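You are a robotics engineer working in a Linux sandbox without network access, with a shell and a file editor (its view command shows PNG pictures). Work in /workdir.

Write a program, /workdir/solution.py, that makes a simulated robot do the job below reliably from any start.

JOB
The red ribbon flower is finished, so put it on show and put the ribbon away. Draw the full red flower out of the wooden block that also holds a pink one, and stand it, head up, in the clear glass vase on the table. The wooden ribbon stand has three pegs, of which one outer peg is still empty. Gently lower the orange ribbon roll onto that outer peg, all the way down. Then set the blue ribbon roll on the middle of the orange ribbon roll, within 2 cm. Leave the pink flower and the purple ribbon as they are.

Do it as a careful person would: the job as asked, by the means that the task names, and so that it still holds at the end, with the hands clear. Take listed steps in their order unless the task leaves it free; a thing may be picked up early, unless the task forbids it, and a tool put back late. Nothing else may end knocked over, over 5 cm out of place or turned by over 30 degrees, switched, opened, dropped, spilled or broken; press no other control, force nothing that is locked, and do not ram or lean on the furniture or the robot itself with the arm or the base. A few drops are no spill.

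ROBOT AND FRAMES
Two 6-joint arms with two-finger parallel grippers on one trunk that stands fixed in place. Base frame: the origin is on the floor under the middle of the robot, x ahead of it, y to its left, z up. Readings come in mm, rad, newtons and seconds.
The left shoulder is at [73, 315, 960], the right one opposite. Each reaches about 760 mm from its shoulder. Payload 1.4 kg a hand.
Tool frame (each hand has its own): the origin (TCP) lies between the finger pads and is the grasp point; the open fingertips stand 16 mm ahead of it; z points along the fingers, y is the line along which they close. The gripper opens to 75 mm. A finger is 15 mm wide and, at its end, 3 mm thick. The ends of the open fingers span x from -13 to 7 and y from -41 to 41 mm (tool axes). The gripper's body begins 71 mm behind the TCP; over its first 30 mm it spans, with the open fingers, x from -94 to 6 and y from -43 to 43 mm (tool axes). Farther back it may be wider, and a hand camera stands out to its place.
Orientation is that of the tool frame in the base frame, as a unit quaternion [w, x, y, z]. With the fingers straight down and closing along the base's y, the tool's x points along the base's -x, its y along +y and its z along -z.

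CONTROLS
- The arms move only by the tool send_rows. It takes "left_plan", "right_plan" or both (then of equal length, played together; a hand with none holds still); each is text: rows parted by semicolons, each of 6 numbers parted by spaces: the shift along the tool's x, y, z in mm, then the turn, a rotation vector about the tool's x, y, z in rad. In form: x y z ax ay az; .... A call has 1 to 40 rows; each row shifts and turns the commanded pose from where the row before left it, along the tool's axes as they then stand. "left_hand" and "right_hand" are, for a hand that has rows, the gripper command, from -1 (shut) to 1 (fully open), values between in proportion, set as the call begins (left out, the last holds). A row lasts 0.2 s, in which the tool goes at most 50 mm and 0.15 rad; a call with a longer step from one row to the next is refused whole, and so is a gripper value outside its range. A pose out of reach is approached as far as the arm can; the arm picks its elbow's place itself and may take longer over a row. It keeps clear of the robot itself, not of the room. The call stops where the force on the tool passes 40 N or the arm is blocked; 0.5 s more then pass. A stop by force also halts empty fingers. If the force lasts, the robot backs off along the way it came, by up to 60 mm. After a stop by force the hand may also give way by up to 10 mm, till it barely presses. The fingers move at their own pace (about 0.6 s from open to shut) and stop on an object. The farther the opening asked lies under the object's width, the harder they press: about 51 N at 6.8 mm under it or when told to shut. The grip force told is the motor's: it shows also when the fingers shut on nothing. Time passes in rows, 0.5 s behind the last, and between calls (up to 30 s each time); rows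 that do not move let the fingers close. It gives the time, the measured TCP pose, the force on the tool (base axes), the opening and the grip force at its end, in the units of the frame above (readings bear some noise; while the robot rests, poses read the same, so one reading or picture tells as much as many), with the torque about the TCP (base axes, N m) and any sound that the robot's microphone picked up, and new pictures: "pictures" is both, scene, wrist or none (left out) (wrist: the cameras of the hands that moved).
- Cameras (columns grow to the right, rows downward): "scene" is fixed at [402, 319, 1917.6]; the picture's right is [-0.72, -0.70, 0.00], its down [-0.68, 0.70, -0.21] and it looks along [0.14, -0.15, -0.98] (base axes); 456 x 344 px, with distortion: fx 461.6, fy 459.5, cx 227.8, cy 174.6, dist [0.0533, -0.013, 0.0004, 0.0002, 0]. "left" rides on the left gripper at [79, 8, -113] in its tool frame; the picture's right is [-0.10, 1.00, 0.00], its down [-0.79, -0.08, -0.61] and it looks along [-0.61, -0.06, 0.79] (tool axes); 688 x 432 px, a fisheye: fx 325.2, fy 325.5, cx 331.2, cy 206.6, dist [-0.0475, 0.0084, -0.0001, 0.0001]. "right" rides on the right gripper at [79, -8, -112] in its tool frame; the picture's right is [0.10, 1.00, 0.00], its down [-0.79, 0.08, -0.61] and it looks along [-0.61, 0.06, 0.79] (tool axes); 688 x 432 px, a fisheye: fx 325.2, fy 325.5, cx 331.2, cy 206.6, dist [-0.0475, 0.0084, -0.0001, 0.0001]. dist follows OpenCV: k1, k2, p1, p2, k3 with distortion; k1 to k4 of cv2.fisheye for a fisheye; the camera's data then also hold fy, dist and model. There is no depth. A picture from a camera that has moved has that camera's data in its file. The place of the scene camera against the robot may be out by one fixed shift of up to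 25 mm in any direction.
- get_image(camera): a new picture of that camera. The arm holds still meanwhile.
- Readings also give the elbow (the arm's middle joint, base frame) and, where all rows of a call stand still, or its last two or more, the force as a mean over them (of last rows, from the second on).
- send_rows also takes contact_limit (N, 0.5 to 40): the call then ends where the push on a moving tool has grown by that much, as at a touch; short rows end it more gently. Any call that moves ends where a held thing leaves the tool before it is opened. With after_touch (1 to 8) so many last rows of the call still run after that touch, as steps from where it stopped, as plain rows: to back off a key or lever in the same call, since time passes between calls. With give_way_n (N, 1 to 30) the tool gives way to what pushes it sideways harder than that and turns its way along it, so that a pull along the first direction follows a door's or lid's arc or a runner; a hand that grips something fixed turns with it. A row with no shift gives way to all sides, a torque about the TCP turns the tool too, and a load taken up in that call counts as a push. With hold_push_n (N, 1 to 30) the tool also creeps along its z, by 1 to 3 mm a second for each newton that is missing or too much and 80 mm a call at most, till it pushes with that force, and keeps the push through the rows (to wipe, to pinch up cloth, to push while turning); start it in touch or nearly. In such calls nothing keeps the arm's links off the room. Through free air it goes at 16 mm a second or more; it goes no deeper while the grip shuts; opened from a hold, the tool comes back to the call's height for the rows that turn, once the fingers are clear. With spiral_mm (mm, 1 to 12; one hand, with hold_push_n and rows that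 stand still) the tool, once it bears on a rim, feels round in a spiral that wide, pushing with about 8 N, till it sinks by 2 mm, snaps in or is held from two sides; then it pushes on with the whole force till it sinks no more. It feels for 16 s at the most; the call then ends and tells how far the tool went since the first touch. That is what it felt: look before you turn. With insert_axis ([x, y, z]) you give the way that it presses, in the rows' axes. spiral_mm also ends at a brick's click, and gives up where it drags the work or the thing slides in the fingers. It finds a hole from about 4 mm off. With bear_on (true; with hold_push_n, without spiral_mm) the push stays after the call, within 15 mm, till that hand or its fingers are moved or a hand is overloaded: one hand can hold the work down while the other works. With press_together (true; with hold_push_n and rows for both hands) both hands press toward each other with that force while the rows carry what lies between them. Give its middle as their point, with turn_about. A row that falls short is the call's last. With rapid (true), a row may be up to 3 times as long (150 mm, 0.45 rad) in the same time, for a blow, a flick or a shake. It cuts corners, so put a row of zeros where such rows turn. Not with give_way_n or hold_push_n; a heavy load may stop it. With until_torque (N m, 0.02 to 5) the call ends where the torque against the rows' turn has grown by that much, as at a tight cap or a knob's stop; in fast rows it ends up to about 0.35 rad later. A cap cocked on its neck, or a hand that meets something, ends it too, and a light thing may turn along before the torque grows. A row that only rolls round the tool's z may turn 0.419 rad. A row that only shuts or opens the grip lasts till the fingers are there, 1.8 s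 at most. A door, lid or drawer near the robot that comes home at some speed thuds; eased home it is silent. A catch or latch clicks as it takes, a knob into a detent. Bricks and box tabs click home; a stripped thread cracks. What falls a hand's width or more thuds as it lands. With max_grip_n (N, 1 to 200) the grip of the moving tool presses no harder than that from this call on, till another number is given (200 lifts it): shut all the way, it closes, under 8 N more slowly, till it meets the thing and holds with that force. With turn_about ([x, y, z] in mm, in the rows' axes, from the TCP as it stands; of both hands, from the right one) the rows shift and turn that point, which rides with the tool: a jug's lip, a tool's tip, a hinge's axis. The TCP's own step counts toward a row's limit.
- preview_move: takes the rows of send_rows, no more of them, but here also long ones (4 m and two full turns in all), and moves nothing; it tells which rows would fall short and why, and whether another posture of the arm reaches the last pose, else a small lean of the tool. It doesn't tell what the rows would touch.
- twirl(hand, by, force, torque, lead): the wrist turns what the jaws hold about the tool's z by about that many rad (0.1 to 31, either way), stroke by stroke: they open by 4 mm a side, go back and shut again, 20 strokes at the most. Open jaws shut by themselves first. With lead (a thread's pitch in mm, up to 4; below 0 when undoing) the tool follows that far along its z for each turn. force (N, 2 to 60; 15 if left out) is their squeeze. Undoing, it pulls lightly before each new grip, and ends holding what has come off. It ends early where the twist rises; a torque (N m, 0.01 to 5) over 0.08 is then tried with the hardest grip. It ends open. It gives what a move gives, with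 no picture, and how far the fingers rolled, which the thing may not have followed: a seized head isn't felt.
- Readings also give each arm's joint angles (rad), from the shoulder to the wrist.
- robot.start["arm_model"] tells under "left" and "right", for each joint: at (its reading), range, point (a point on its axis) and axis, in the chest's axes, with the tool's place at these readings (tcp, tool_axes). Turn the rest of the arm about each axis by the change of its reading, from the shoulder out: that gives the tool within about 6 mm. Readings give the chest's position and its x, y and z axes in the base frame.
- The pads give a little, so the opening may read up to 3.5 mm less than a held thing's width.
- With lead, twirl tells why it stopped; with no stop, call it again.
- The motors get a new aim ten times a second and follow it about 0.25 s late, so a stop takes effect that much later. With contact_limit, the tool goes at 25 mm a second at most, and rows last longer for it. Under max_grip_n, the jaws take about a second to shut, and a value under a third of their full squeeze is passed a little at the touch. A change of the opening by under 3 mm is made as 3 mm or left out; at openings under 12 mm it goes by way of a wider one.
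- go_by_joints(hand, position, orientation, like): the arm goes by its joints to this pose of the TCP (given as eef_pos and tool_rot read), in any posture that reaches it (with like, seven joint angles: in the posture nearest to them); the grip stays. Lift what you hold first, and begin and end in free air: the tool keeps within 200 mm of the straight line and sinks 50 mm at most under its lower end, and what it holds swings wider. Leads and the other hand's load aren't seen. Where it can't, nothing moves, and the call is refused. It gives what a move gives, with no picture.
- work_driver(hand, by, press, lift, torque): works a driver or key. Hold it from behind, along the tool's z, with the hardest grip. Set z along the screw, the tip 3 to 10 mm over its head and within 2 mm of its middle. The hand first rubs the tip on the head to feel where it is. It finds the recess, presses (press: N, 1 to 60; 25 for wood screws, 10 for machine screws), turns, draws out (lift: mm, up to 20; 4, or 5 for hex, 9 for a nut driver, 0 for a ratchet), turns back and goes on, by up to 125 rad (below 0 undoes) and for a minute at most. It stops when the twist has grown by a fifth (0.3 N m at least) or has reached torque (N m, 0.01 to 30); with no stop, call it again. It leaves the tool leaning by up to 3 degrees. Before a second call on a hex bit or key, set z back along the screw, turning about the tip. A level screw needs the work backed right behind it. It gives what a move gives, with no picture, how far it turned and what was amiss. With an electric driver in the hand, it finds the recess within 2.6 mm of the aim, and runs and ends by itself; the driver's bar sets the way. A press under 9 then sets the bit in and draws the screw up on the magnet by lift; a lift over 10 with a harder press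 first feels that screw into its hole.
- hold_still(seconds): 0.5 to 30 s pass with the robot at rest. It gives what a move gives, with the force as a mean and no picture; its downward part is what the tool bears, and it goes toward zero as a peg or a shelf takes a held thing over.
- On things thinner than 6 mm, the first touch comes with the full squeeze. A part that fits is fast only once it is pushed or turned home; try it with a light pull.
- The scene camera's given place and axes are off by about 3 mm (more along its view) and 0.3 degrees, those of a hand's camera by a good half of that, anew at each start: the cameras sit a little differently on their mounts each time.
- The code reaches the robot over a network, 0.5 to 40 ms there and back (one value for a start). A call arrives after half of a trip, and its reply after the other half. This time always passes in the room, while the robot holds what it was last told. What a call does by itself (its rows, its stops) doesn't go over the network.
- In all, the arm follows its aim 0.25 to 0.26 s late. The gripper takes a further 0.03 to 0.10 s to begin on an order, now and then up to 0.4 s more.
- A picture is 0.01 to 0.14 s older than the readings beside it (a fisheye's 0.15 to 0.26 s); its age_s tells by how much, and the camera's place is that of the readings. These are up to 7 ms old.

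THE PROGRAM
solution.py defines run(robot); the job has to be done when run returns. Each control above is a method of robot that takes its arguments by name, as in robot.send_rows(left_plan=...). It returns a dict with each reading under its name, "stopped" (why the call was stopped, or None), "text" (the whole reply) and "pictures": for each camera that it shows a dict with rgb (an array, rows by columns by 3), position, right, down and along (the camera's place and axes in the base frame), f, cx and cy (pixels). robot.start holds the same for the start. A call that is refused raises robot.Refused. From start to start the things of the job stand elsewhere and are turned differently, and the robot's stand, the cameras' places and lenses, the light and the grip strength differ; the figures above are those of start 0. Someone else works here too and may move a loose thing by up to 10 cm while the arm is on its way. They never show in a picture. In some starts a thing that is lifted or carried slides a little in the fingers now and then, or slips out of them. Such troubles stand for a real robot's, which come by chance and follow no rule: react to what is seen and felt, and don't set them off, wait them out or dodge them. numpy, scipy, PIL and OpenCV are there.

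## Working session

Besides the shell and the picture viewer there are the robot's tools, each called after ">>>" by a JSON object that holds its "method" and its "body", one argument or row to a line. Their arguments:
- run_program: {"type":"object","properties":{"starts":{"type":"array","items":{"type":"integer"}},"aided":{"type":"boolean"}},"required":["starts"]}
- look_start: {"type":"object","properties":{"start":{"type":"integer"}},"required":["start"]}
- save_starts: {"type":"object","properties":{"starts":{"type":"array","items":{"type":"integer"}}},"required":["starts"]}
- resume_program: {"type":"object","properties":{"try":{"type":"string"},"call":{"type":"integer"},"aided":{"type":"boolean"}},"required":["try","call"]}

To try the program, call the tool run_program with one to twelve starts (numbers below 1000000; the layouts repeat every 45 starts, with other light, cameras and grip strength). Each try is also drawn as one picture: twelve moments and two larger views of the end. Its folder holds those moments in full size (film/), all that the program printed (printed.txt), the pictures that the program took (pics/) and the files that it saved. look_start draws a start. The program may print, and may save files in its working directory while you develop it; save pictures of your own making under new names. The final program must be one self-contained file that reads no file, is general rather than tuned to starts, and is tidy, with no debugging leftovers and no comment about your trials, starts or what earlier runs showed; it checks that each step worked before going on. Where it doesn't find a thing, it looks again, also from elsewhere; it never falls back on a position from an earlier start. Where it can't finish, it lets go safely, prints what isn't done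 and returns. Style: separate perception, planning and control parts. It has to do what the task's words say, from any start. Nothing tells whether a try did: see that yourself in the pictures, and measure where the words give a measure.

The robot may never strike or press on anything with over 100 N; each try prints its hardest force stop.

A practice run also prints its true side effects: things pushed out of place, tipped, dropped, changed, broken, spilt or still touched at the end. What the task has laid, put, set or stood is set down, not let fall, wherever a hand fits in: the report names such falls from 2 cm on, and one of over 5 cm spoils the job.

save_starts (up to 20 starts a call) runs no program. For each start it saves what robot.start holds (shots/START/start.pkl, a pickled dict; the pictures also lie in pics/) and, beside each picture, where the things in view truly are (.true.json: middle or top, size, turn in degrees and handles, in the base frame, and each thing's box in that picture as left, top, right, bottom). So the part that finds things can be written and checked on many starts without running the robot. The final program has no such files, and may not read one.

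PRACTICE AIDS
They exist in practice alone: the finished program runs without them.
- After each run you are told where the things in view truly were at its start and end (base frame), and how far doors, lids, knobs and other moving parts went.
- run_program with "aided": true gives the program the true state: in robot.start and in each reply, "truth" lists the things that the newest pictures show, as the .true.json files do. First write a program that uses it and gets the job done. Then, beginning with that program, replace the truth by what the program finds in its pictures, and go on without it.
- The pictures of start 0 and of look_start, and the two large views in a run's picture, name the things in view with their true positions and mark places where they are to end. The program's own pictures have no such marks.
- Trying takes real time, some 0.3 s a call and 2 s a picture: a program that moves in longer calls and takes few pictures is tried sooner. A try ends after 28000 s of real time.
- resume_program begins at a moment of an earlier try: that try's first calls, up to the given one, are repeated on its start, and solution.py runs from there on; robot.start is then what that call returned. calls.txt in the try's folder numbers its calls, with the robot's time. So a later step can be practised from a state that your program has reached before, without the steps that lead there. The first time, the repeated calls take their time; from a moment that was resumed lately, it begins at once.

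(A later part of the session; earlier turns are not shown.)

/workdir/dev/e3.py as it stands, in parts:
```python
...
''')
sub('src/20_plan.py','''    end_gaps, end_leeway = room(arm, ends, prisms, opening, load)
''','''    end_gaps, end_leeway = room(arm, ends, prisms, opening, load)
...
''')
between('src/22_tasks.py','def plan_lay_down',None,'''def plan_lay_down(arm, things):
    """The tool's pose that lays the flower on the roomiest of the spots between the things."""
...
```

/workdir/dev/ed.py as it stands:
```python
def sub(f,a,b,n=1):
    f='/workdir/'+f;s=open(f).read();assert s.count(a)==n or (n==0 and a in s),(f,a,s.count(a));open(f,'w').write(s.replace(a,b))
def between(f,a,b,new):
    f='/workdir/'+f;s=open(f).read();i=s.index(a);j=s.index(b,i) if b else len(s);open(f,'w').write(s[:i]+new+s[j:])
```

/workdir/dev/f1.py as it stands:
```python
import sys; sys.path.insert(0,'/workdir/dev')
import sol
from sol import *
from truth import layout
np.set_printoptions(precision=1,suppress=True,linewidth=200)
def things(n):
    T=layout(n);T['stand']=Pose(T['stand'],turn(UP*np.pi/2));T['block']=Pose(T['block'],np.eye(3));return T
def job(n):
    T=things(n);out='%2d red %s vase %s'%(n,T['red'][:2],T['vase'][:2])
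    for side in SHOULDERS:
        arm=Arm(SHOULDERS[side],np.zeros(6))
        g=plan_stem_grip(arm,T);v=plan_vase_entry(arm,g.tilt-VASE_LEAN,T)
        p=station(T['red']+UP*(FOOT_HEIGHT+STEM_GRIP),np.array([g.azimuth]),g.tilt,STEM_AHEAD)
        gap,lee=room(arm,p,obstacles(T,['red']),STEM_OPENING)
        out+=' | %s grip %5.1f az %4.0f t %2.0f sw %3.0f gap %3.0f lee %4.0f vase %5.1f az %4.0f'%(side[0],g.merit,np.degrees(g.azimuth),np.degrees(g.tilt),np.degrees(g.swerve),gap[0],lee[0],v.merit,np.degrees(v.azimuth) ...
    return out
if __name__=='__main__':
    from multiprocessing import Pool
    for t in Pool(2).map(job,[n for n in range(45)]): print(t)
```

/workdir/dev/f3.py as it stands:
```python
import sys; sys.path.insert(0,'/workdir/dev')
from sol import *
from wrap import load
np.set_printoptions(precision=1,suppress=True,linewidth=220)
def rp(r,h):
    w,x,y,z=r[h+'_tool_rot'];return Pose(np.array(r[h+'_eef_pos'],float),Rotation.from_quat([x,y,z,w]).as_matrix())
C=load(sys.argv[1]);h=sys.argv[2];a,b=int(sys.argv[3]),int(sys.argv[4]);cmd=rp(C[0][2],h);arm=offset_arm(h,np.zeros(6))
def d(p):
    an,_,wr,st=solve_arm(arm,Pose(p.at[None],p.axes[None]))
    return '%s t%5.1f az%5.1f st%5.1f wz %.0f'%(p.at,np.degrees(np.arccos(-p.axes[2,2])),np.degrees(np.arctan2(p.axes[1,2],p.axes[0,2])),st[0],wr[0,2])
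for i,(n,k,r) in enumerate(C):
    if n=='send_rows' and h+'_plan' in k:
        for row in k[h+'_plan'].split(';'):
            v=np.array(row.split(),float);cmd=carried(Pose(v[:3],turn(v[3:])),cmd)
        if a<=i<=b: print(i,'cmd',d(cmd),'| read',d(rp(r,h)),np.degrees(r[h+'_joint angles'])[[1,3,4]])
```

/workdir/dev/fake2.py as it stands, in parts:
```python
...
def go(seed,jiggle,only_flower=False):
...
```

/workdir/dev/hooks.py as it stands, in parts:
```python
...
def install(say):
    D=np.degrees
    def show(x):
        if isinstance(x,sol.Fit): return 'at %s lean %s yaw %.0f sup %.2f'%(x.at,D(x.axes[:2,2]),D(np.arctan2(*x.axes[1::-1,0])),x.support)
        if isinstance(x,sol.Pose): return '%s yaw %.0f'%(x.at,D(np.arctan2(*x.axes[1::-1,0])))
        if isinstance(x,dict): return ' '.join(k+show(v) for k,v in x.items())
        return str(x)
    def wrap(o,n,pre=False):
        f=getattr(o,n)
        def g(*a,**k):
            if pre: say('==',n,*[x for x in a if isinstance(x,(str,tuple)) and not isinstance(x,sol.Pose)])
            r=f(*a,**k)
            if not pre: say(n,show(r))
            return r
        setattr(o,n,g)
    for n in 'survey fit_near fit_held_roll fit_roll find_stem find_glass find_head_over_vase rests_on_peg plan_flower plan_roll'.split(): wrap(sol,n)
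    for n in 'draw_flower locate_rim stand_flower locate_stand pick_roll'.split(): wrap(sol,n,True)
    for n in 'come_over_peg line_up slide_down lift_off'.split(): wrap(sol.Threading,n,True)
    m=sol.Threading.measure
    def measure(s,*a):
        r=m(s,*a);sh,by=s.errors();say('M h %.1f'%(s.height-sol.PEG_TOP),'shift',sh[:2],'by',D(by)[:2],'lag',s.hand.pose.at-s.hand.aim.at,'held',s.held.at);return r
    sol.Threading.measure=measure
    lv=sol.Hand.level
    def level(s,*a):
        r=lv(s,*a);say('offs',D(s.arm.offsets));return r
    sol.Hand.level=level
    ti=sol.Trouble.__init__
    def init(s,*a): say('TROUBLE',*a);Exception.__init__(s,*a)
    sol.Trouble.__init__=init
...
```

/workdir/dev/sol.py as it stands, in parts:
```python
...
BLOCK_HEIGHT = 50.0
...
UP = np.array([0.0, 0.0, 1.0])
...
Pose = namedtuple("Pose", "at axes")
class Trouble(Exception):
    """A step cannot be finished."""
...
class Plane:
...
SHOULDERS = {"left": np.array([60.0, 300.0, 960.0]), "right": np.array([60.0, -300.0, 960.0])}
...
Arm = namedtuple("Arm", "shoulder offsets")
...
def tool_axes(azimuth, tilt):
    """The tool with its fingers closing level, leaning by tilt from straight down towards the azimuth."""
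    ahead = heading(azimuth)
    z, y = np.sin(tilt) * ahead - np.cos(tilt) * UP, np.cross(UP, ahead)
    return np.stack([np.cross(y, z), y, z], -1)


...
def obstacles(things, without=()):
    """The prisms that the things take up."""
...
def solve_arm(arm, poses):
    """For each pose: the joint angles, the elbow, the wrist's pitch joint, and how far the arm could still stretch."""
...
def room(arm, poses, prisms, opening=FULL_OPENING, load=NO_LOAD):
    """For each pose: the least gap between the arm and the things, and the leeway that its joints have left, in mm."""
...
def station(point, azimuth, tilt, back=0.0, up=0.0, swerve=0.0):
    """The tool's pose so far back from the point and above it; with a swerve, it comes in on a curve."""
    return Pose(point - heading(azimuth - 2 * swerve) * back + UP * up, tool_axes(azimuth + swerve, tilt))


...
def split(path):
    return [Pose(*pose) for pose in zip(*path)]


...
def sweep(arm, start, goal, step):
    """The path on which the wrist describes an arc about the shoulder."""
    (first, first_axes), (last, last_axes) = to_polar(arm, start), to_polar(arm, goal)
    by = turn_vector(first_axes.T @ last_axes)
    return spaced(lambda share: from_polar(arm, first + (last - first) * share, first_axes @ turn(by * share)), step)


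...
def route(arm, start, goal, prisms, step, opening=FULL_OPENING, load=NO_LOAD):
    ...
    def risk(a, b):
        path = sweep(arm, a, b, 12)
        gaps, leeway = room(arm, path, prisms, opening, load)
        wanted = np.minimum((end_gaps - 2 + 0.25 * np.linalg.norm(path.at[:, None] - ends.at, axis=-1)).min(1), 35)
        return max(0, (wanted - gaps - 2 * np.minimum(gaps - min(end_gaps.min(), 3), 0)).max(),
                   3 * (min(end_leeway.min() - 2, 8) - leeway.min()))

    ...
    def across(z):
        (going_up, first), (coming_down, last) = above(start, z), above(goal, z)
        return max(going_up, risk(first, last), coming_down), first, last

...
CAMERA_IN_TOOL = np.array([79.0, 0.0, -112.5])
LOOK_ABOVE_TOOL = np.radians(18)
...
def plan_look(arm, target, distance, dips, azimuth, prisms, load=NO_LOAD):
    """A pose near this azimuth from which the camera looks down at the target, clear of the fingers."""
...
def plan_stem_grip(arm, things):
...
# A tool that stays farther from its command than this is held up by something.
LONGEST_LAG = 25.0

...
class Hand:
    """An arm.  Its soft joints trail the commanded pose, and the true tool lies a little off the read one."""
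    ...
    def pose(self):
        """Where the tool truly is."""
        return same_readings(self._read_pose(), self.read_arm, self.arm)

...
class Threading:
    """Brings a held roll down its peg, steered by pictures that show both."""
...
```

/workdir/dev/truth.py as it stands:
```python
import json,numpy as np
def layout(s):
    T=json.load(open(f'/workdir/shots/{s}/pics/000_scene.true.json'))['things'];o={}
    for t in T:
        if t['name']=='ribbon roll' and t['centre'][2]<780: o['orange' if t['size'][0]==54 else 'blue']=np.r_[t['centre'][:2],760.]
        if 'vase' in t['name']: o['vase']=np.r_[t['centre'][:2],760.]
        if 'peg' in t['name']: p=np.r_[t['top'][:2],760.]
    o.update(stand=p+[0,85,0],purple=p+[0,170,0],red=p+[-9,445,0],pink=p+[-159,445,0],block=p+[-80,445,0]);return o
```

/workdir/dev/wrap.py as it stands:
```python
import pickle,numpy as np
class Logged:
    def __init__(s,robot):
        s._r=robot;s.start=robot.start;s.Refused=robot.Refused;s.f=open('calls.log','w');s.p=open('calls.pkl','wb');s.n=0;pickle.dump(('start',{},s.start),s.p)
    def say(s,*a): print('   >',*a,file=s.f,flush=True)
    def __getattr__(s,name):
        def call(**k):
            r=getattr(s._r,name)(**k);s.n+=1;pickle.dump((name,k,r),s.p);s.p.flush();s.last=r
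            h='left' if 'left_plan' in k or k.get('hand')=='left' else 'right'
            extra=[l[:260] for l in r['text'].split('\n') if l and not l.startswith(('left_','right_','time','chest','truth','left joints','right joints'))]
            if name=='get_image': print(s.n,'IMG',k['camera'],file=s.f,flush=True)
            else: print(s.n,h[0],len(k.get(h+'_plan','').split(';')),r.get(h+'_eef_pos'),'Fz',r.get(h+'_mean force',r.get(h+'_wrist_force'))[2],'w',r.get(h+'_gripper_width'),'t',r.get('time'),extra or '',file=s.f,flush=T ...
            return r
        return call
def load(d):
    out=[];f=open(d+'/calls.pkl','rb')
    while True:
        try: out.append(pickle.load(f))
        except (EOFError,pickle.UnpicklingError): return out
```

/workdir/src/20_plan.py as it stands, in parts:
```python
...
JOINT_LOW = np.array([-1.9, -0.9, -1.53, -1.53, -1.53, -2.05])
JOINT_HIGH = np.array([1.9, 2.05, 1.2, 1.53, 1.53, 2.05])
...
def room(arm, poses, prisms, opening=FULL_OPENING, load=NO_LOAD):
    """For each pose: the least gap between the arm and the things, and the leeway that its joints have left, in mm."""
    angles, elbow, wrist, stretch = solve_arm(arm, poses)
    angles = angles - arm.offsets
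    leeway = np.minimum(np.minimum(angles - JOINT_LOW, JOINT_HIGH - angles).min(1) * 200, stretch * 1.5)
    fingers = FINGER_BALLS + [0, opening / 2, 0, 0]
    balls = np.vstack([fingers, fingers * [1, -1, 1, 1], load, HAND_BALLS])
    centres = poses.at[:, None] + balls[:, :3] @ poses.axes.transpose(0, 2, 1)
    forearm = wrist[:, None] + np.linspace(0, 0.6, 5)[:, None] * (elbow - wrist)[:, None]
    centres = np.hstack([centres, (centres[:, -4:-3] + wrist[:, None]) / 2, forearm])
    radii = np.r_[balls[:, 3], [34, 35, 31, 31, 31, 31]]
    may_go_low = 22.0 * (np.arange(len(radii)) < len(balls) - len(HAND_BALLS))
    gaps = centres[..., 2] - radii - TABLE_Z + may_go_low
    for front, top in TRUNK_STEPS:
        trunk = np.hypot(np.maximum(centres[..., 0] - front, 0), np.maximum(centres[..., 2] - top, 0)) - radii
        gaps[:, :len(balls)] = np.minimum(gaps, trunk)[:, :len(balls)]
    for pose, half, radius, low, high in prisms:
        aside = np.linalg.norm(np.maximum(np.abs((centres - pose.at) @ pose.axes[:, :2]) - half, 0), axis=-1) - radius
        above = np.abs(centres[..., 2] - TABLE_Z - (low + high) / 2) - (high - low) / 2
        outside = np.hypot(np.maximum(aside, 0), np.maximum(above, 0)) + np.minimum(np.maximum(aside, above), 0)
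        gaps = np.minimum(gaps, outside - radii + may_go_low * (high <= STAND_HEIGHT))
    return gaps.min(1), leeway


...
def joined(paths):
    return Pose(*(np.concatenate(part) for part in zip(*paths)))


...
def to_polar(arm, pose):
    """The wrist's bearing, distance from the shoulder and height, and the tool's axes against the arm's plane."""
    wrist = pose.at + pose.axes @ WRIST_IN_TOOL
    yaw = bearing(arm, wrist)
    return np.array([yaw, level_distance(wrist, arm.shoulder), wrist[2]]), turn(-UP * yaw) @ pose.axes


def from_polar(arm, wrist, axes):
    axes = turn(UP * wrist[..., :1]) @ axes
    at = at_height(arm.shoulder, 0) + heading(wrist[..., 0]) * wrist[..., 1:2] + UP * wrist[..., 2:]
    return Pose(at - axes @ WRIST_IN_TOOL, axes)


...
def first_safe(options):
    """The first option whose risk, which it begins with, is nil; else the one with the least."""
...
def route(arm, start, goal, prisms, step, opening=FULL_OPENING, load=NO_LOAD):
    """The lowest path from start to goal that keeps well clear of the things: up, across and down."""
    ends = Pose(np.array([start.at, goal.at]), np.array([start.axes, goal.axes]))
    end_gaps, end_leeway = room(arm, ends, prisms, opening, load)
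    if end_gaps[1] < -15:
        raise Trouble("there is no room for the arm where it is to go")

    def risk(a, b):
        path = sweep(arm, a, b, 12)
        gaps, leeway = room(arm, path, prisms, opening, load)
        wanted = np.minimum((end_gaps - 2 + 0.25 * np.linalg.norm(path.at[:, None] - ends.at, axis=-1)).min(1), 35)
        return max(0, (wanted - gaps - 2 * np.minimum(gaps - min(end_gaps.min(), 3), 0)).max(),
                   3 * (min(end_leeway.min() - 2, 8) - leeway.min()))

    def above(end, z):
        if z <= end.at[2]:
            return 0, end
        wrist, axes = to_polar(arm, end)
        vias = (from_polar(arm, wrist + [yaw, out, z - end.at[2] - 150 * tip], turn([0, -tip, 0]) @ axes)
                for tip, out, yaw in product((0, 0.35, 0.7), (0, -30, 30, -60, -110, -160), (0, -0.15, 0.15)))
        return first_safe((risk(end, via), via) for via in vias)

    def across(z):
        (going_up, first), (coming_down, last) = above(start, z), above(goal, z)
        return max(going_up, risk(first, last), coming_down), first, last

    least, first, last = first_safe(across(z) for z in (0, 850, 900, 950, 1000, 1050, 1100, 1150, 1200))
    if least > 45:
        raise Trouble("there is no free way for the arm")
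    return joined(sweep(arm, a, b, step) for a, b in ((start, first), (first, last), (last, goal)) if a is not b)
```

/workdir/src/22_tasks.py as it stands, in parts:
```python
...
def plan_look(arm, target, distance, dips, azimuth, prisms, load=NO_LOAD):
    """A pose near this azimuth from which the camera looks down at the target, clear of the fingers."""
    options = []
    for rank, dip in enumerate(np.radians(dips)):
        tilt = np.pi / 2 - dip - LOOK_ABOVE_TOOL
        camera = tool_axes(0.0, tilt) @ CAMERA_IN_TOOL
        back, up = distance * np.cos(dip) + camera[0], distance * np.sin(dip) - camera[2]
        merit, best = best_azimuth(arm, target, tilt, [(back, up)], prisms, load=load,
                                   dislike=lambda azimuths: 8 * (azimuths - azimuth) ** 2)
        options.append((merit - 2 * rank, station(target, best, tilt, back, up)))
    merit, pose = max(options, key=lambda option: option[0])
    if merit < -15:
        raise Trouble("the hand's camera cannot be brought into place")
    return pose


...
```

```bash
cd /workdir && cat > dev/f6.py <<'E'
from fake2 import *
import fake2
def d(p): return '%s t%5.1f az%5.1f'%(p.at,np.degrees(np.arccos(-p.axes[2,2])),np.degrees(np.arctan2(p.axes[1,2],p.axes[0,2])))
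ro=sol.route
def route(arm,start,goal,prisms,step,opening,load):
    ends=Pose(np.array([start.at,goal.at]),np.array([start.axes,goal.axes]))
    print(go.f.label,'route',arm.shoulder[1],d(start),'->',d(goal),room(arm,ends,prisms,opening,load),np.degrees(solve_arm(arm,ends)[0][1]))
    p=ro(arm,start,goal,prisms,step,opening,load);g,l=room(arm,p,prisms,opening,load);print('    min',g.min().round(),l.min().round(),len(g));return p
sol.route=route
for n in 'plan_flower plan_stem_grip'.split():
    def w(f,n):
        def g(*a):
            r=f(*a);print('   ',n,r if isinstance(r,str) else (a[0].shoulder[1].round(),round(r.merit,1),np.degrees(r[1:])));return r
        return g
    setattr(sol,n,w(getattr(sol,n),n))
sol.TRIES=1
print(go(int(sys.argv[1]),'j' in sys.argv,True));print('shift',go.f.shift,[np.degrees(a.offsets) for a in go.f.true.values()])
E
cd dev && for s in 224 359 55 640; do OMP_NUM_THREADS=1 python f6.py $s | cut -c1-250; echo; done
```

```text
    plan_stem_grip (np.float64(300.0), np.float64(16.2), array([-53.3,  90. ,  10. ]))
    plan_stem_grip (np.float64(-300.0), np.float64(-16.3), array([53.9, 93. ,  0. ]))
    plan_flower left
    plan_stem_grip (np.float64(300.0), np.float64(16.2), array([-53.3,  90. ,  10. ]))
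/locate_st/travel route 300.0 [ 230.  480. 1020.] t  0.0 az115.3 -> [410.1 448.8 895. ] t 55.0 az-59.1 (array([93.7, 37.5]), array([10.2, 42.6])) [ 39.8  32.    1.5  69.  -54.  105.3]
    min 37.0 24.0 19
    plan_stem_grip (np.float64(291.0), np.float64(13.3), array([ 68.2,  87. , -10. ]))
    plan_stem_grip (np.float64(-300.0), np.float64(-28.3), array([53.8, 93. ,  0. ]))
    plan_flower left
    plan_stem_grip (np.float64(291.0), np.float64(13.3), array([ 68.2,  87. , -10. ]))
/draw_flow/travel route 291.2176385479553 [408.2 439.1 888. ] t 52.1 az-62.1 -> [519.1 254.1 894. ] t 87.0 az 58.2 (array([28.4, 26. ]), array([42.6, 27.1])) [-25.8  36.3  27.2 -36.8  83.3 -26.6]
/park/travel route 300.0 [410.1 448.8 894.9] t 55.0 az-59.1 -> [ 230.  480. 1020.] t  0.0 az  0.0 (array([ 40.3, 101.3]), array([42.6, 10.1])) [46.4  4.8  0.4 84.8  0.   1.4]
    min 42.0 10.0 19
(" 224 L44         gap 22 /locate_st/travel leeway 10 /park/travel ['T:/draw_flow/travel:there is no free way for the arm']", True)
shift [ -4.8  -1.  -10.5] [array([ 0. , -0.3,  0.7,  2.3,  3.6,  2.1]), array([ 0.1, -0.2, -1.1,  2. ,  3.3,  0.2])]

    plan_stem_grip (np.float64(300.0), np.float64(16.8), array([-54.,  90.,  10.]))
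    plan_stem_grip (np.float64(-300.0), np.float64(-20.4), array([53.1, 93. ,  0. ]))
    plan_flower left
    plan_stem_grip (np.float64(300.0), np.float64(16.8), array([-54.,  90.,  10.]))
/locate_st/travel route 300.0 [ 230.  480. 1020.] t  0.0 az115.3 -> [423.5 442.8 895. ] t 55.0 az-60.2 (array([93.7, 41.4]), array([10.2, 48. ])) [ 37.8  33.5  -1.   68.7 -54.2 103.7]
    min 41.0 24.0 19
    plan_stem_grip (np.float64(294.0), np.float64(11.7), array([ 67.2,  87. , -10. ]))
    plan_stem_grip (np.float64(-300.0), np.float64(-15.9), array([53.6, 93. ,  0. ]))
    plan_flower left
    plan_stem_grip (np.float64(294.0), np.float64(11.7), array([ 67.2,  87. , -10. ]))
/draw_flow/travel route 293.6512271839103 [417.3 441.8 891.1] t 52.8 az-60.2 -> [518.4 249.9 894. ] t 87.0 az 57.2 (array([35.3, 24.9]), array([47.8, 25.1])) [-26.   37.8  25.4 -39.2  82.6 -23.8]
/park/travel route 300.0 [423.5 442.8 895. ] t 55.0 az-60.2 -> [ 230.  480. 1020.] t  0.0 az  0.0 (array([ 39.2, 101.3]), array([47.8, 10.1])) [46.4  4.8  0.4 84.8  0.   1.4]
    min 42.0 10.0 19
(" 359 L44         gap 28 /locate_st/travel leeway 10 /park/travel ['T:/draw_flow/travel:there is no free way for the arm']", True)
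shift [ 6.8 -9.9 18.9] [array([ 0.3, -0. ,  0.2, -0.7,  2.2, -2.1]), array([ 0.3, -0.1,  0.5,  2.7,  0.2,  3.8])]

    plan_stem_grip (np.float64(300.0), np.float64(3.2), array([-47.9,  90. ,  10. ]))
    plan_stem_grip (np.float64(-300.0), np.float64(-250.6), array([56.3, 93. ,  0. ]))
    plan_flower left
    plan_stem_grip (np.float64(300.0), np.float64(3.2), array([-47.9,  90. ,  10. ]))
/locate_st/travel route 300.0 [ 230.  480. 1020.] t  0.0 az115.3 -> [442.4 569.7 895. ] t 55.0 az-46.7 (array([93.7, 17.5]), array([10.2, 34. ])) [ 48.9  50.8 -30.9  77.9 -54.6  99.5]
    min 17.0 16.0 19
    plan_stem_grip (np.float64(299.0), np.float64(-2.4), array([ 89.1,  87. , -10. ]))
    plan_stem_grip (np.float64(-300.0), np.float64(-268.6), array([56.9, 93. ,  0. ]))
    plan_flower left
    plan_stem_grip (np.float64(299.0), np.float64(-2.4), array([ 89.1,  87. , -10. ]))
/draw_flow/travel route 299.38453873304 [447.5 562.6 892.6] t 54.6 az-48.7 -> [598.3 411.2 894. ] t 87.0 az 79.1 (array([-4.3, 14.7]), array([33.9, 15.4])) [ -5.6  51.7  -4.2 -18.1  83.9 -29.3]
    min 7.0 15.0 35
/stand_flo/travel route 299.38453873304 [577.9 480.8 963.9] t 87.0 az 89.1 -> [447.2 345.2 995.3] t 27.0 az 33.8 (array([27.9, 46.9]), array([  8.7, 120. ])) [  4.2  10.4   0.7  55.   13.  -26.9]
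    min 39.0 9.0 20
/stand_flo/travel route 293.9138794206246 [446.  344.9 992.1] t 25.7 az 36.3 -> [ 506.4  379.  1044.5] t 76.0 az 48.6 (array([46.3, 32.1]), array([120.1, 130. ])) [ -4.8   0.1  28.8  -6.3  51.2 -18.1]
    min 32.0 72.0 12
/park/travel route 293.9138794206246 [464.7 334.5 922.5] t 76.0 az 48.6 -> [ 230.  480. 1020.] t  0.0 az  0.0 (array([ 23. , 108.5]), array([62.4, 20.5])) [49.5  3.6  1.3 85.1  0.   4.5]
    min 44.0 20.0 19
('  55 L10 l        gap -11 /locate_st/travel leeway 9 /stand_flo/travel ', np.True_)
shift [  3.6 -12.9  -1.3] [array([ 0.7, -0.7,  0.4,  4.2,  0.9,  3.6]), array([-0.1, -0.3,  0.2, -3.2,  2.2,  0.1])]

    plan_stem_grip (np.float64(300.0), np.float64(0.4), array([-47.7,  90. ,  10. ]))
    plan_stem_grip (np.float64(-300.0), np.float64(-255.2), array([56.3, 93. ,  0. ]))
    plan_flower left
    plan_stem_grip (np.float64(300.0), np.float64(0.4), array([-47.7,  90. ,  10. ]))
/locate_st/travel route 300.0 [ 230.  480. 1020.] t  0.0 az115.3 -> [443.2 573.6 895. ] t 55.0 az-46.2 (array([93.7, 16.5]), array([10.2, 32.9])) [ 49.1  51.5 -32.2  78.2 -54.6  99.2]
    min 16.0 15.0 19
    plan_stem_grip (np.float64(299.0), np.float64(-4.7), array([ 88.5,  90. , -10. ]))
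    plan_stem_grip (np.float64(-300.0), np.float64(-259.0), array([56.9, 93. ,  0. ]))
    plan_flower left
    plan_stem_grip (np.float64(299.0), np.float64(-4.7), array([ 88.5,  90. , -10. ]))
/draw_flow/travel route 298.82714858097074 [447.7 569.  893.4] t 54.1 az-47.4 -> [595.2 407.  894. ] t 90.0 az 78.5 (array([2.5, 8.7]), array([33.2, 13.2])) [ -6.3  56.3  -1.1 -55.2  84.8  -0. ]
    min 9.0 13.0 34
/stand_flo/travel route 298.82714858097074 [566.9 478.6 964. ] t 90.0 az 88.5 -> [449.9 336.4 995.3] t 27.0 az 35.8 (array([13.8, 50.9]), array([  5.5, 110.3])) [  2.6  12.6  -2.4  56.7  14.4 -30.2]
    min 23.0 5.0 21
/stand_flo/travel route 298.43604209831346 [449.8 336.4 995.1] t 26.9 az 36.0 -> [ 504.1  380.6 1043.6] t 79.0 az 50.9 (array([50.9, 30.1]), array([110.1, 115. ])) [ -6.3   3.5  28.3 -12.   55.6 -16.5]
    min 30.0 64.0 12
/park/travel route 298.43604209831346 [464.1 334.5 919.3] t 79.1 az 50.9 -> [ 230.  480. 1020.] t  0.0 az  0.0 (array([ 20.1, 107.8]), array([69.7, 11.3])) [47.   4.7  0.1 85.2  0.   2. ]
    min 42.0 11.0 20
(' 640 L10 l        gap -5 /locate_st/travel leeway 5 /draw_flow ', np.True_)
shift [ 7.8 -7.4 -5.6] [array([-1. , -1.3,  0.3,  1.5,  1. ,  3.4]), array([ 1.1, -0.3,  1.1,  1.3,  2.2,  1.5])]
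```

```bash
cd /workdir && cat > dev/f7.py <<'E'
from fake2 import *
import inspect,textwrap
src=inspect.getsource(sol.route).replace("        return max(going_up, risk(first, last), coming_down), first, last","        DBG(z,going_up, risk(first, last), coming_down,arm,first,last,prisms,opening)\n        return max(going_up, risk(first, last), coming_down), first, last")
def d(p): return '%s t%5.1f az%5.1f'%(p.at,np.degrees(np.arccos(-p.axes[2,2])),np.degrees(np.arctan2(p.axes[1,2],p.axes[0,2])))
def DBG(z,a,b,c,arm,first,last,prisms,opening):
    if 'draw' in go.f.label:
        print(z,'%.0f %.0f %.0f'%(a,b,c),d(first),d(last))
        if z==1100:
            p=sweep(arm,first,last,40);g,l=room(arm,p,prisms,opening);an=np.degrees(solve_arm(arm,p)[0])
            for i in range(0,len(g),2): print('     ',p.at[i],g[i].round(),l[i].round(),an[i])
sol.DBG=DBG;exec(src,sol.__dict__);sol.TRIES=1
print(go(int(sys.argv[1]),'j' in sys.argv,True))
E
cd dev && OMP_NUM_THREADS=1 python f7.py 224 | cut -c1-250
```

```text
0 0 686 0 [408.2 439.1 888. ] t 52.1 az-62.1 [519.1 254.1 894. ] t 87.0 az 58.2
850 0 686 0 [408.2 439.1 888. ] t 52.1 az-62.1 [519.1 254.1 894. ] t 87.0 az 58.2
900 0 686 0 [408.2 439.1 900. ] t 52.1 az-62.1 [519.1 254.1 900. ] t 87.0 az 58.2
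950 0 681 0 [382.3 488.3 950. ] t 52.1 az-53.5 [534.5 246.7 906.5] t 89.2 az 57.6
1000 0 684 6 [445.6 469.8 948.2] t 50.8 az-46.0 [522.6 177.5 956.5] t 89.2 az 49.0
1050 0 684 1 [445.6 469.8 998.2] t 50.8 az-46.0 [ 547.3  160.5 1006.5] t 89.2 az 49.0
1100 0 687 0 [ 445.6  469.8 1048.2] t 50.8 az-46.0 [ 533.2  170.2 1018.4] t 91.5 az 49.1
      [ 441.5  453.1 1039.2] 70.0 -2.0 [ 37.2  25.8 -25.2  90.  -48.3 112.9]
      [ 430.4  424.4 1022.9] 40.0 -38.0 [ 32.9  29.4 -28.4 100.1 -42.4 123.6]
      [ 417.   401.9 1008.7] 16.0 -62.0 [ 28.6  32.1 -30.  107.2 -35.4 131.9]
      [403.2 385.8 996.9] 1.0 -80.0 [ 24.2  34.2 -30.7 112.1 -27.6 138.5]
      [390.8 375.5 987.6] -11.0 -91.0 [ 19.9  35.8 -30.7 115.5 -19.3 143.7]
      [381.3 370.  980.8] -23.0 -102.0 [ 15.5  37.1 -30.4 117.9 -10.7 147.9]
      [376.1 368.  976.5] -25.0 -114.0 [ 11.2  38.2 -29.9 119.5  -1.9 151.5]
      [376.  368.  974.6] -29.0 -125.0 [  6.9  39.3 -29.2 120.5   7.2 154.6]
      [381.4 368.  974.9] -29.0 -135.0 [  2.5  40.2 -28.6 121.2  16.3 157.3]
      [392.2 366.4 977.1] -27.0 -144.0 [ -1.8  41.2 -27.9 121.6  25.6 159.8]
      [408.  361.3 981. ] -26.0 -152.0 [ -6.2  42.1 -27.2 121.7  34.9 162.2]
      [427.7 351.1 986.1] -21.0 -160.0 [-10.5  42.9 -26.6 121.6  44.3 164.5]
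      [450.  334.7 992.1] -2.0 -168.0 [-14.9  43.8 -26.  121.2  53.7 166.9]
      [473.1 311.  998.6] 18.0 -178.0 [-19.2  44.5 -25.3 120.3  63.1 169.7]
      [ 495.2  279.8 1005. ] 12.0 -192.0 [-23.5  45.  -24.5 118.2  72.5 173.7]
      [ 514.3  241.1 1011. ] 29.0 -212.0 [ -27.9   44.   -22.2  110.7   81.9 -177. ]
      [ 528.5  195.4 1016.2] 67.0 13.0 [-32.2  21.7  22.7 -25.1  87.4 -60.8]
1150 0 690 0 [ 480.4  498.4 1062.9] t 55.1 az-31.0 [ 558.   153.3 1068.4] t 91.5 az 49.1
1200 0 690 4 [ 480.4  498.4 1112.9] t 55.1 az-31.0 [ 558.   153.3 1118.4] t 91.5 az 49.1
(" 224 L44         gap 22 /locate_st/travel leeway 10 /park/travel ['T:/draw_flow/travel:there is no free way for the arm']", True)
```

```bash
cd /workdir && cat > dev/f8.py <<'E'
from f1 import *
def look(n,side='left'):
    T=things(n);arm=Arm(SHOULDERS[side],np.zeros(6));pr=obstacles(T)
    target=(T['red']+T['block'].at)/2+UP*BLOCK_HEIGHT
    az=np.radians(np.arange(-90,111,10.));print(n,'az      ',np.degrees(az).round().astype(int))
    for distance in(290,330):
      for dip in np.radians([17,22,28,35]):
        tilt = np.pi / 2 - dip - LOOK_ABOVE_TOOL
        camera = tool_axes(0.0, tilt) @ CAMERA_IN_TOOL
        back, up = distance * np.cos(dip) + camera[0], distance * np.sin(dip) - camera[2]
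        g,l=room(arm,station(target,az,tilt,back,up),pr)
        print(distance,round(np.degrees(dip)),'gap',g.round().astype(int),'\n       lee',np.maximum(l,-99).round().astype(int))
look(10)
for n in range(45):
    T=things(n);side='right' if n==21 else 'left';arm=Arm(SHOULDERS[side],np.zeros(6));pr=obstacles(T)
    target=(T['red']+T['block'].at)/2+UP*BLOCK_HEIGHT
    p=plan_look(arm,target,290,(17,22,28,35),plan_stem_grip(arm,T).azimuth,pr)
    g,l=room(arm,Pose(p.at[None],p.axes[None]),pr);print('%d:%.0f/%.0f t%.0f'%(n,g[0],l[0],np.degrees(np.arccos(-p.axes[2,2]))),end='  ')
E
cd dev && OMP_NUM_THREADS=1 python f8.py; cd ..; echo; for d in $(ls -d runs/*_start10 runs/*_start55 runs/*_start100 runs/*_start4510 2>/dev/null); do echo $d; [ -f $d/calls.log ] && python dev/f3.py $d left 10 26 | cut -c1-130 | sed -n '1p;3p;$p'; done
```

```text
10 az       [-90 -80 -70 -60 -50 -40 -30 -20 -10   0  10  20  30  40  50  60  70  80  90 100 110]
290 17 gap [ 60  71  60  40  20   2 -13 -15 -18 -23 -18 -15 -13  -7  -7  -7  -7  -7  -7  -7  10] 
       lee [-99 -99 -99 -94 -19  82 118 134 108  73  51  43  49  69 102 137 120  95  -1 -90 -99]
290 22 gap [ 60  67  48  29  11  -2 -18 -27 -32 -36 -32 -27 -18  -2   5   5   5   5   5   5  11] 
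       lee [-99 -99 -99 -84  -8  81 137 152 131  99  80  73  78  96 125 155 139  92   8 -80 -99]
290 28 gap [ 53  53  37  22   2 -17 -18 -24 -25 -25 -25 -24 -18 -17   2  17  17  17  17  17  19] 
       lee [-99 -99 -99 -74  -2  75 134 175 161 134 117 111 115 131 157 177 142  84  12 -70 -99]
290 35 gap [ 38  43  26   9  -5 -18 -31 -36 -27 -16 -27 -36 -31 -18  -5   9  26  30  30  30  30] 
       lee [-99 -99 -98 -65  -3  60 112 152 183 178 164 159 162 175 187 157 118  68   9 -62 -91]
330 17 gap [82 95 96 76 57 40 26 19 18 16 18 19 26 22 13 12 17 11 14 26 43] 
       lee [-99 -99 -99 -99 -85  43 115 125 101  60  33  23  31  55  94 127 116  56 -56 -99 -99]
330 22 gap [81 93 83 65 47 32 19 10  7  4  7 10 19 26 21 21 24 20 21 28 43] 
       lee [-99 -99 -99 -99 -77  45 119 145 125  88  64  55  62  83 118 147 129  57 -42 -97 -99]
330 28 gap [84 89 72 55 36 18  2 -8 -8  1 -8 -8  2 18 36 36 37 36 36 38 47] 
       lee [-99 -99 -99 -89 -69  42 106 159 156 124 104  96 102 120 150 166 114  53 -35 -87 -99]
330 35 gap [ 78  77  59  40  20   0 -17 -27 -25 -12 -25 -27 -17   0  20  40  53  53  53  53  57] 
       lee [-99 -99 -99 -80 -63  33  86 129 163 170 153 147 152 167 167 134  93  41 -40 -78 -99]
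0:27/156 t55  1:62/110 t55  2:40/54 t55  3:55/76 t55  4:38/44 t55  5:66/116 t55  6:19/46 t55  7:38/52 t55  8:64/106 t55  9:38/52 t55  10:11/33 t55  11:38/44 t55  12:38/52 t55  13:38/52 t55  14:38/52 t55  15:51/66 t55  16:38/44 t55  17:38/44 t55  18:51/66 t55  19:51/66 t55  20:62/110 t55  21:19/35 t55  22:40/46 t55  23:51/66 t55  24:55/76 t55  25:38/52 t55  26:19/46 t55  27:40/54 t55  28:55/76 t55  29:48/61 t55  30:38/52 t55  31:38/52 t55  32:38/44 t55  33:40/54 t55  34:38/52 t55  35:51/66 t55  36:38/52 t55  37:38/44 t55  38:38/44 t55  39:59/63 t55  40:51/66 t55  41:55/76 t55  42:33/41 t55  43:55/76 t55  44:38/44 t55  
runs/015_start10
runs/016_start10
10 cmd [539.1 547.7 887.5] t 85.4 az-41.1 st 71.7 wz 1001 | read [538.6 551.7 869.5] t 84.6 az-40.6 st 69.3 wz 987 [55.7 77.   8.4
12 cmd [539.9 548.6 901.5] t 85.5 az-41.3 st 68.4 wz 1015 | read [538.1 550.8 879.1] t 84.9 az-40.8 st 69.3 wz 995 [54.6 77.   9.8
26 cmd [570.1 481.2 890.3] t 85.4 az-51.1 st 41.4 wz 1016 | read [569.5 484.3 878.9] t 84.9 az-50.7 st 41.7 wz 1006 [59.9 63.7 35.
runs/020_start10
10 cmd [542.  548.6 888.2] t 85.4 az-41.1 st 69.8 wz 1000 | read [542.4 554.7 894.8] t 85.3 az-40.6 st 67.1 wz 1007 [53.5 76.2  7.
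13 cmd [555.6 512.  891.5] t 85.7 az-46.6 st 58.4 wz 1011 | read [555.4 512.5 892.7] t 85.2 az-46.4 st 57.4 wz 1014 [54.7 72.1 21.
25 cmd [571.7  95.8 730. ] t 99.9 az-96.4 st-77.6 wz 667 | read [449.6 337.6 993.5] t 24.0 az 32.0 st 89.6 wz 1232 [14.8 85.1 58.7
runs/027_start10
10 cmd [429.5 581.3 895. ] t 55.0 az-44.7 st 35.3 wz 1100 | read [427.1 583.2 899.2] t 54.7 az-44.2 st 35.4 wz 1105 [49.3 60.8 77.
13 cmd [552.  557.9 887.3] t 85.8 az-38.2 st 80.6 wz 981 | read [551.6 557.5 894.9] t 85.7 az-37.8 st 82.9 wz 988 [ 52.7  82.5 -15
26 cmd [574.5 483.1 953.7] t 85.6 az-49.2 st 54.3 wz 1066 | read [574.4 484.4 940.9] t 85.2 az-48.9 st 54.9 wz 1055 [50.2 70.9 17.
runs/035_start4510
10 cmd [440.7 575.4 895. ] t 55.0 az-45.9 st 31.3 wz 1100 | read [438.  576.  897.3] t 54.8 az-45.9 st 31.1 wz 1103 [50.9 58.2 78.
13 cmd [555.8 552.8 889.6] t 85.9 az-38.8 st 80.4 wz 982 | read [556.4 554.9 898. ] t 85.9 az-38.5 st 80.3 wz 989 [ 53.1  81.4 -15
26 cmd [578.8 478.4 884. ] t 85.5 az-49.3 st 68.2 wz 993 | read [578.8 480.1 889.4] t 85.7 az-49.1 st 68.9 wz 997 [54.5 76.6  2.8]
```

```bash
cd /workdir && python - <<'E'
import sys; sys.path.insert(0,'dev')
from ed import sub,between
f='src/20_plan.py'
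sub(f,'''    angles = angles - arm.offsets
    leeway = np.minimum(np.minimum(angles - JOINT_LOW, JOINT_HIGH - angles).min(1) * 200, stretch * 1.5)
''','''    to_ends = np.minimum(angles - arm.offsets - JOINT_LOW, JOINT_HIGH - angles + arm.offsets).min(1)
    to_wrist_lock = JOINT_HIGH[4] - np.abs(angles[:, 4])
    leeway = np.min([to_ends * 200, to_wrist_lock * 200, stretch * 1.5], 0)
''')
sub(f,'''    """The lowest path from start to goal that keeps well clear of the things: up, across and down."""
''','''    """The lowest path from start to goal that keeps well clear of the things: up, across and down.

    If the wrist cannot turn the short way round, it is straightened half way across.
    """
''')
sub(f,'''    def across(z):
        (going_up, first), (coming_down, last) = above(start, z), above(goal, z)
        return max(going_up, risk(first, last), coming_down), first, last

    least, first, last = first_safe(across(z) for z in (0, 850, 900, 950, 1000, 1050, 1100, 1150, 1200))
    if least > 45:
        raise Trouble("there is no free way for the arm")
    return joined(sweep(arm, a, b, step) for a, b in ((start, first), (first, last), (last, goal)) if a is not b)
''','''    def across(z, straightened):
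        (going_up, first), (coming_down, last) = above(start, z), above(goal, z)
        half_way = from_polar(arm, (to_polar(arm, first)[0] + to_polar(arm, last)[0]) / 2, tool_axes(0.0, 1.2))
        vias = [first, half_way, last] if straightened else [first, last]
        return max(going_up, *map(risk, vias, vias[1:]), coming_down), [start, *vias, goal]

    for straightened in (False, True):
        least, stops = first_safe(across(z, straightened) for z in (0, *range(850, 1201, 50)))
        if least <= 45:
            return joined(sweep(arm, a, b, step) for a, b in zip(stops, stops[1:]) if a is not b)
    raise Trouble("there is no free way for the arm")
''')
f='src/22_tasks.py'
sub(f,'''    """A pose near this azimuth from which the camera looks down at the target, clear of the fingers."""
    options = []
    for rank, dip in enumerate(np.radians(dips)):
''','''    """A pose near this azimuth from which the camera looks down at the target; farther off where room is short."""
    options = []
    for (rank, dip), farther in product(enumerate(np.radians(dips)), (0, 35)):
''')
sub(f,'''        back, up = distance * np.cos(dip) + camera[0], distance * np.sin(dip) - camera[2]
''','''        back, up = (distance + farther) * np.array([np.cos(dip), np.sin(dip)]) + [camera[0], -camera[2]]
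''')
sub(f,'options.append((merit - 2 * rank, station','options.append((merit - 2 * rank - farther / 8, station')
E
dev/build.sh; cat > dev/f9.py <<'E'
from fake2 import *
pl=sol.plan_look
LOG=[]
def plan_look(arm,target,distance,*a):
    p=pl(arm,target,distance,*a);d=np.linalg.norm(p.at+p.axes@CAMERA_IN_TOOL-target)
    if d>distance+10: LOG.append(distance)
    return p
sol.plan_look=plan_look
def job2(s):
    LOG.clear();t,b=go(s,False);return t[:150],list(LOG)
if __name__=='__main__':
    from multiprocessing import Pool
    for t,l in Pool(2).imap(job2,range(45)):
        if l: print(t,l)
E
cd dev; OMP_NUM_THREADS=1 python f9.py; OMP_NUM_THREADS=1 python fake2.py '[10+45*k for k in range(16)]+[17,224,359]' f v | cut -c1-200
```

```text
   0 L 0 lll        gap 6 /pick_roll leeway 2 /run  [290]
   6 L 6 lrr        gap 18 /pick_roll leeway 6 /run  [290]
   7 L 7 lrr        gap 25 /draw_flow leeway 8 /park/travel  [290]
  10 L10 lrl        gap 1 /draw_flow leeway 0 /park/travel  [290]
  12 L12 lrr        gap 26 /draw_flow leeway 10   [290]
  21 L21 rrr        gap 26 /draw_flow/travel leeway 10 /stand_flo/travel  [290, 240]
  26 L26 lrr        gap 16 /pick_roll leeway 5 /run  [290]
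  32 L32 lrr        gap 25 /draw_flow leeway -1 /park/travel  [290]
  10 L10 l        gap 1 /draw_flow leeway 10 /park/travel 
  55 L10 l        gap 11 /locate_st/travel leeway 6 /stand_flo/travel 
 100 L10 l        gap 3 /draw_flow leeway 10  
 145 L10 l        gap 4 /draw_flow leeway 7 /stand_flo/travel 
 190 L10 l        gap 17 /draw_flow leeway 5 /draw_flow 
 235 L10 l        gap 3 /draw_flow leeway 8 /draw_flow 
 280 L10 l        gap 1 /draw_flow leeway 8 /stand_flo/travel 
 325 L10 l        gap -0 /draw_flow leeway 5 /park/travel 
 370 L10 l        gap -1 /draw_flow leeway 5 /draw_flow 
 415 L10 l        gap 3 /draw_flow leeway 1 /park/travel 
 460 L10 l        gap 4 /draw_flow leeway -0 /park/travel 
 505 L10 l        gap 3 /draw_flow leeway 4 /park/travel 
 550 L10 l        gap 18 /draw_flow leeway 5 /draw_flow 
 595 L10 l        gap 2 /draw_flow leeway 2 /park/travel 
 640 L10 l        gap 7 /draw_flow leeway 7 /draw_flow 
 685 L10 l        gap 5 /draw_flow leeway 8 /draw_flow 
  17 L17 l        gap 27 /draw_flow leeway 8 /park/travel 
 224 L44 l        gap 17 /draw_flow leeway 8 /park/travel 
 359 L44 l        gap 20 /draw_flow leeway 8 /park/travel 
```

```bash
cd /workdir && sed -i 's/^LONGEST_LAG = 25.0/LONGEST_LAG = 30.0/' src/30_control.py && dev/build.sh && awk 'length>120' dev/sol.py; cat dev/replay.py | head -50; OMP_NUM_THREADS=1 python dev/replay.py 038_start4534 | tail -5; (OMP_NUM_THREADS=1 python dev/fake2.py 'range(1000,1000+45*10)' f > view/new_f.txt 2>&1; grep -v "leeway -[0-9]* /park/travel $" view/new_f.txt | sort -k2,3 | cut -c1-200)
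```

```text
"""Smoke test: feeds the replies of a logged run to the present program, keeping in step by the pictures."""
import sys; sys.path.insert(0,'/workdir/dev')
import sol,hooks
from wrap import load
class End(BaseException): pass
class Replay:
    class Refused(Exception): pass
    def __init__(s,C): s.C=C;s.start=C[0][2];s.i=0;s.last=s.start
    def send_rows(s,**k):
        while s.i+1<len(s.C) and s.C[s.i+1][0]=='send_rows':
            grip='max_grip_n' in s.C[s.i+1][1]
            if grip and 'max_grip_n' not in k: break
            s.i+=1;s.last=s.C[s.i][2]
            if grip or 'max_grip_n' not in k: break
        return s.last
    def get_image(s,**k):
        s.i+=1
        while s.i<len(s.C) and s.C[s.i][0]!='get_image': s.last=s.C[s.i][2];s.i+=1
        if s.i>=len(s.C) or s.C[s.i][1]!=k: raise End
        for h in s.hands:
            if h.side==k['camera']: h.reply=s.last
        return s.C[s.i][2]
if __name__=='__main__':
    R=Replay(load('/workdir/runs/'+sys.argv[1]));R.hands=[]
    init=sol.Hand.__init__
    def hi(s,*a): init(s,*a);R.hands.append(s)
    sol.Hand.__init__=hi
    if len(sys.argv)>2: hooks.install(lambda *a:print(R.i,*a))
    try: sol.run(R)
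    except End: pass
    print('replayed',R.i,'of',len(R.C)-1)
replayed 136 of 136
1090 L10 l        gap -0 /draw_flow leeway 6 /draw_flow 
1270 L10 l        gap 1 /draw_flow leeway 4 /draw_flow 
1315 L10 l        gap 0 /draw_flow leeway 10  
1405 L10 l        gap -2 /draw_flow leeway 5 /draw_flow 
1199 L29 l        gap 11 /draw_flow leeway -2 /locate_st/park/travel 
```

```bash
cd /workdir && python - <<'E'
import sys; sys.path.insert(0,'dev')
from ed import sub
sub('dev/hooks.py',"    m=sol.Threading.measure\n","""    st=sol.Hand.settle
    def settle(s,g,*a,**k):
        r=st(s,g,*a,**k)
        if not r: say('UNSETTLED',g.at-s.pose.at)
        return r
    sol.Hand.settle=settle
    m=sol.Threading.measure
""")
sub('dev/hooks.py',"'draw_flower locate_rim","'locate_stem draw_flower locate_rim")
E
cp dev/sol.py dev/sol_bg.py; mkdir -p /tmp/bg && cp dev/fake2.py /tmp/bg/ && cp dev/sol.py dev/truth.py /tmp/bg/ && sed -i "s#/workdir/dev#/tmp/bg#" /tmp/bg/fake2.py && (cd /tmp/bg; OMP_NUM_THREADS=1 nohup nice -n 19 python fake2.py 'range(2000,2000+45*5)' > /workdir/view/new_all.txt 2>&1 &) ; cat solution.py
```

```text
import sys; sys.path.insert(0,'/workdir/dev')
import hooks
def run(robot): hooks.run(robot)
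```

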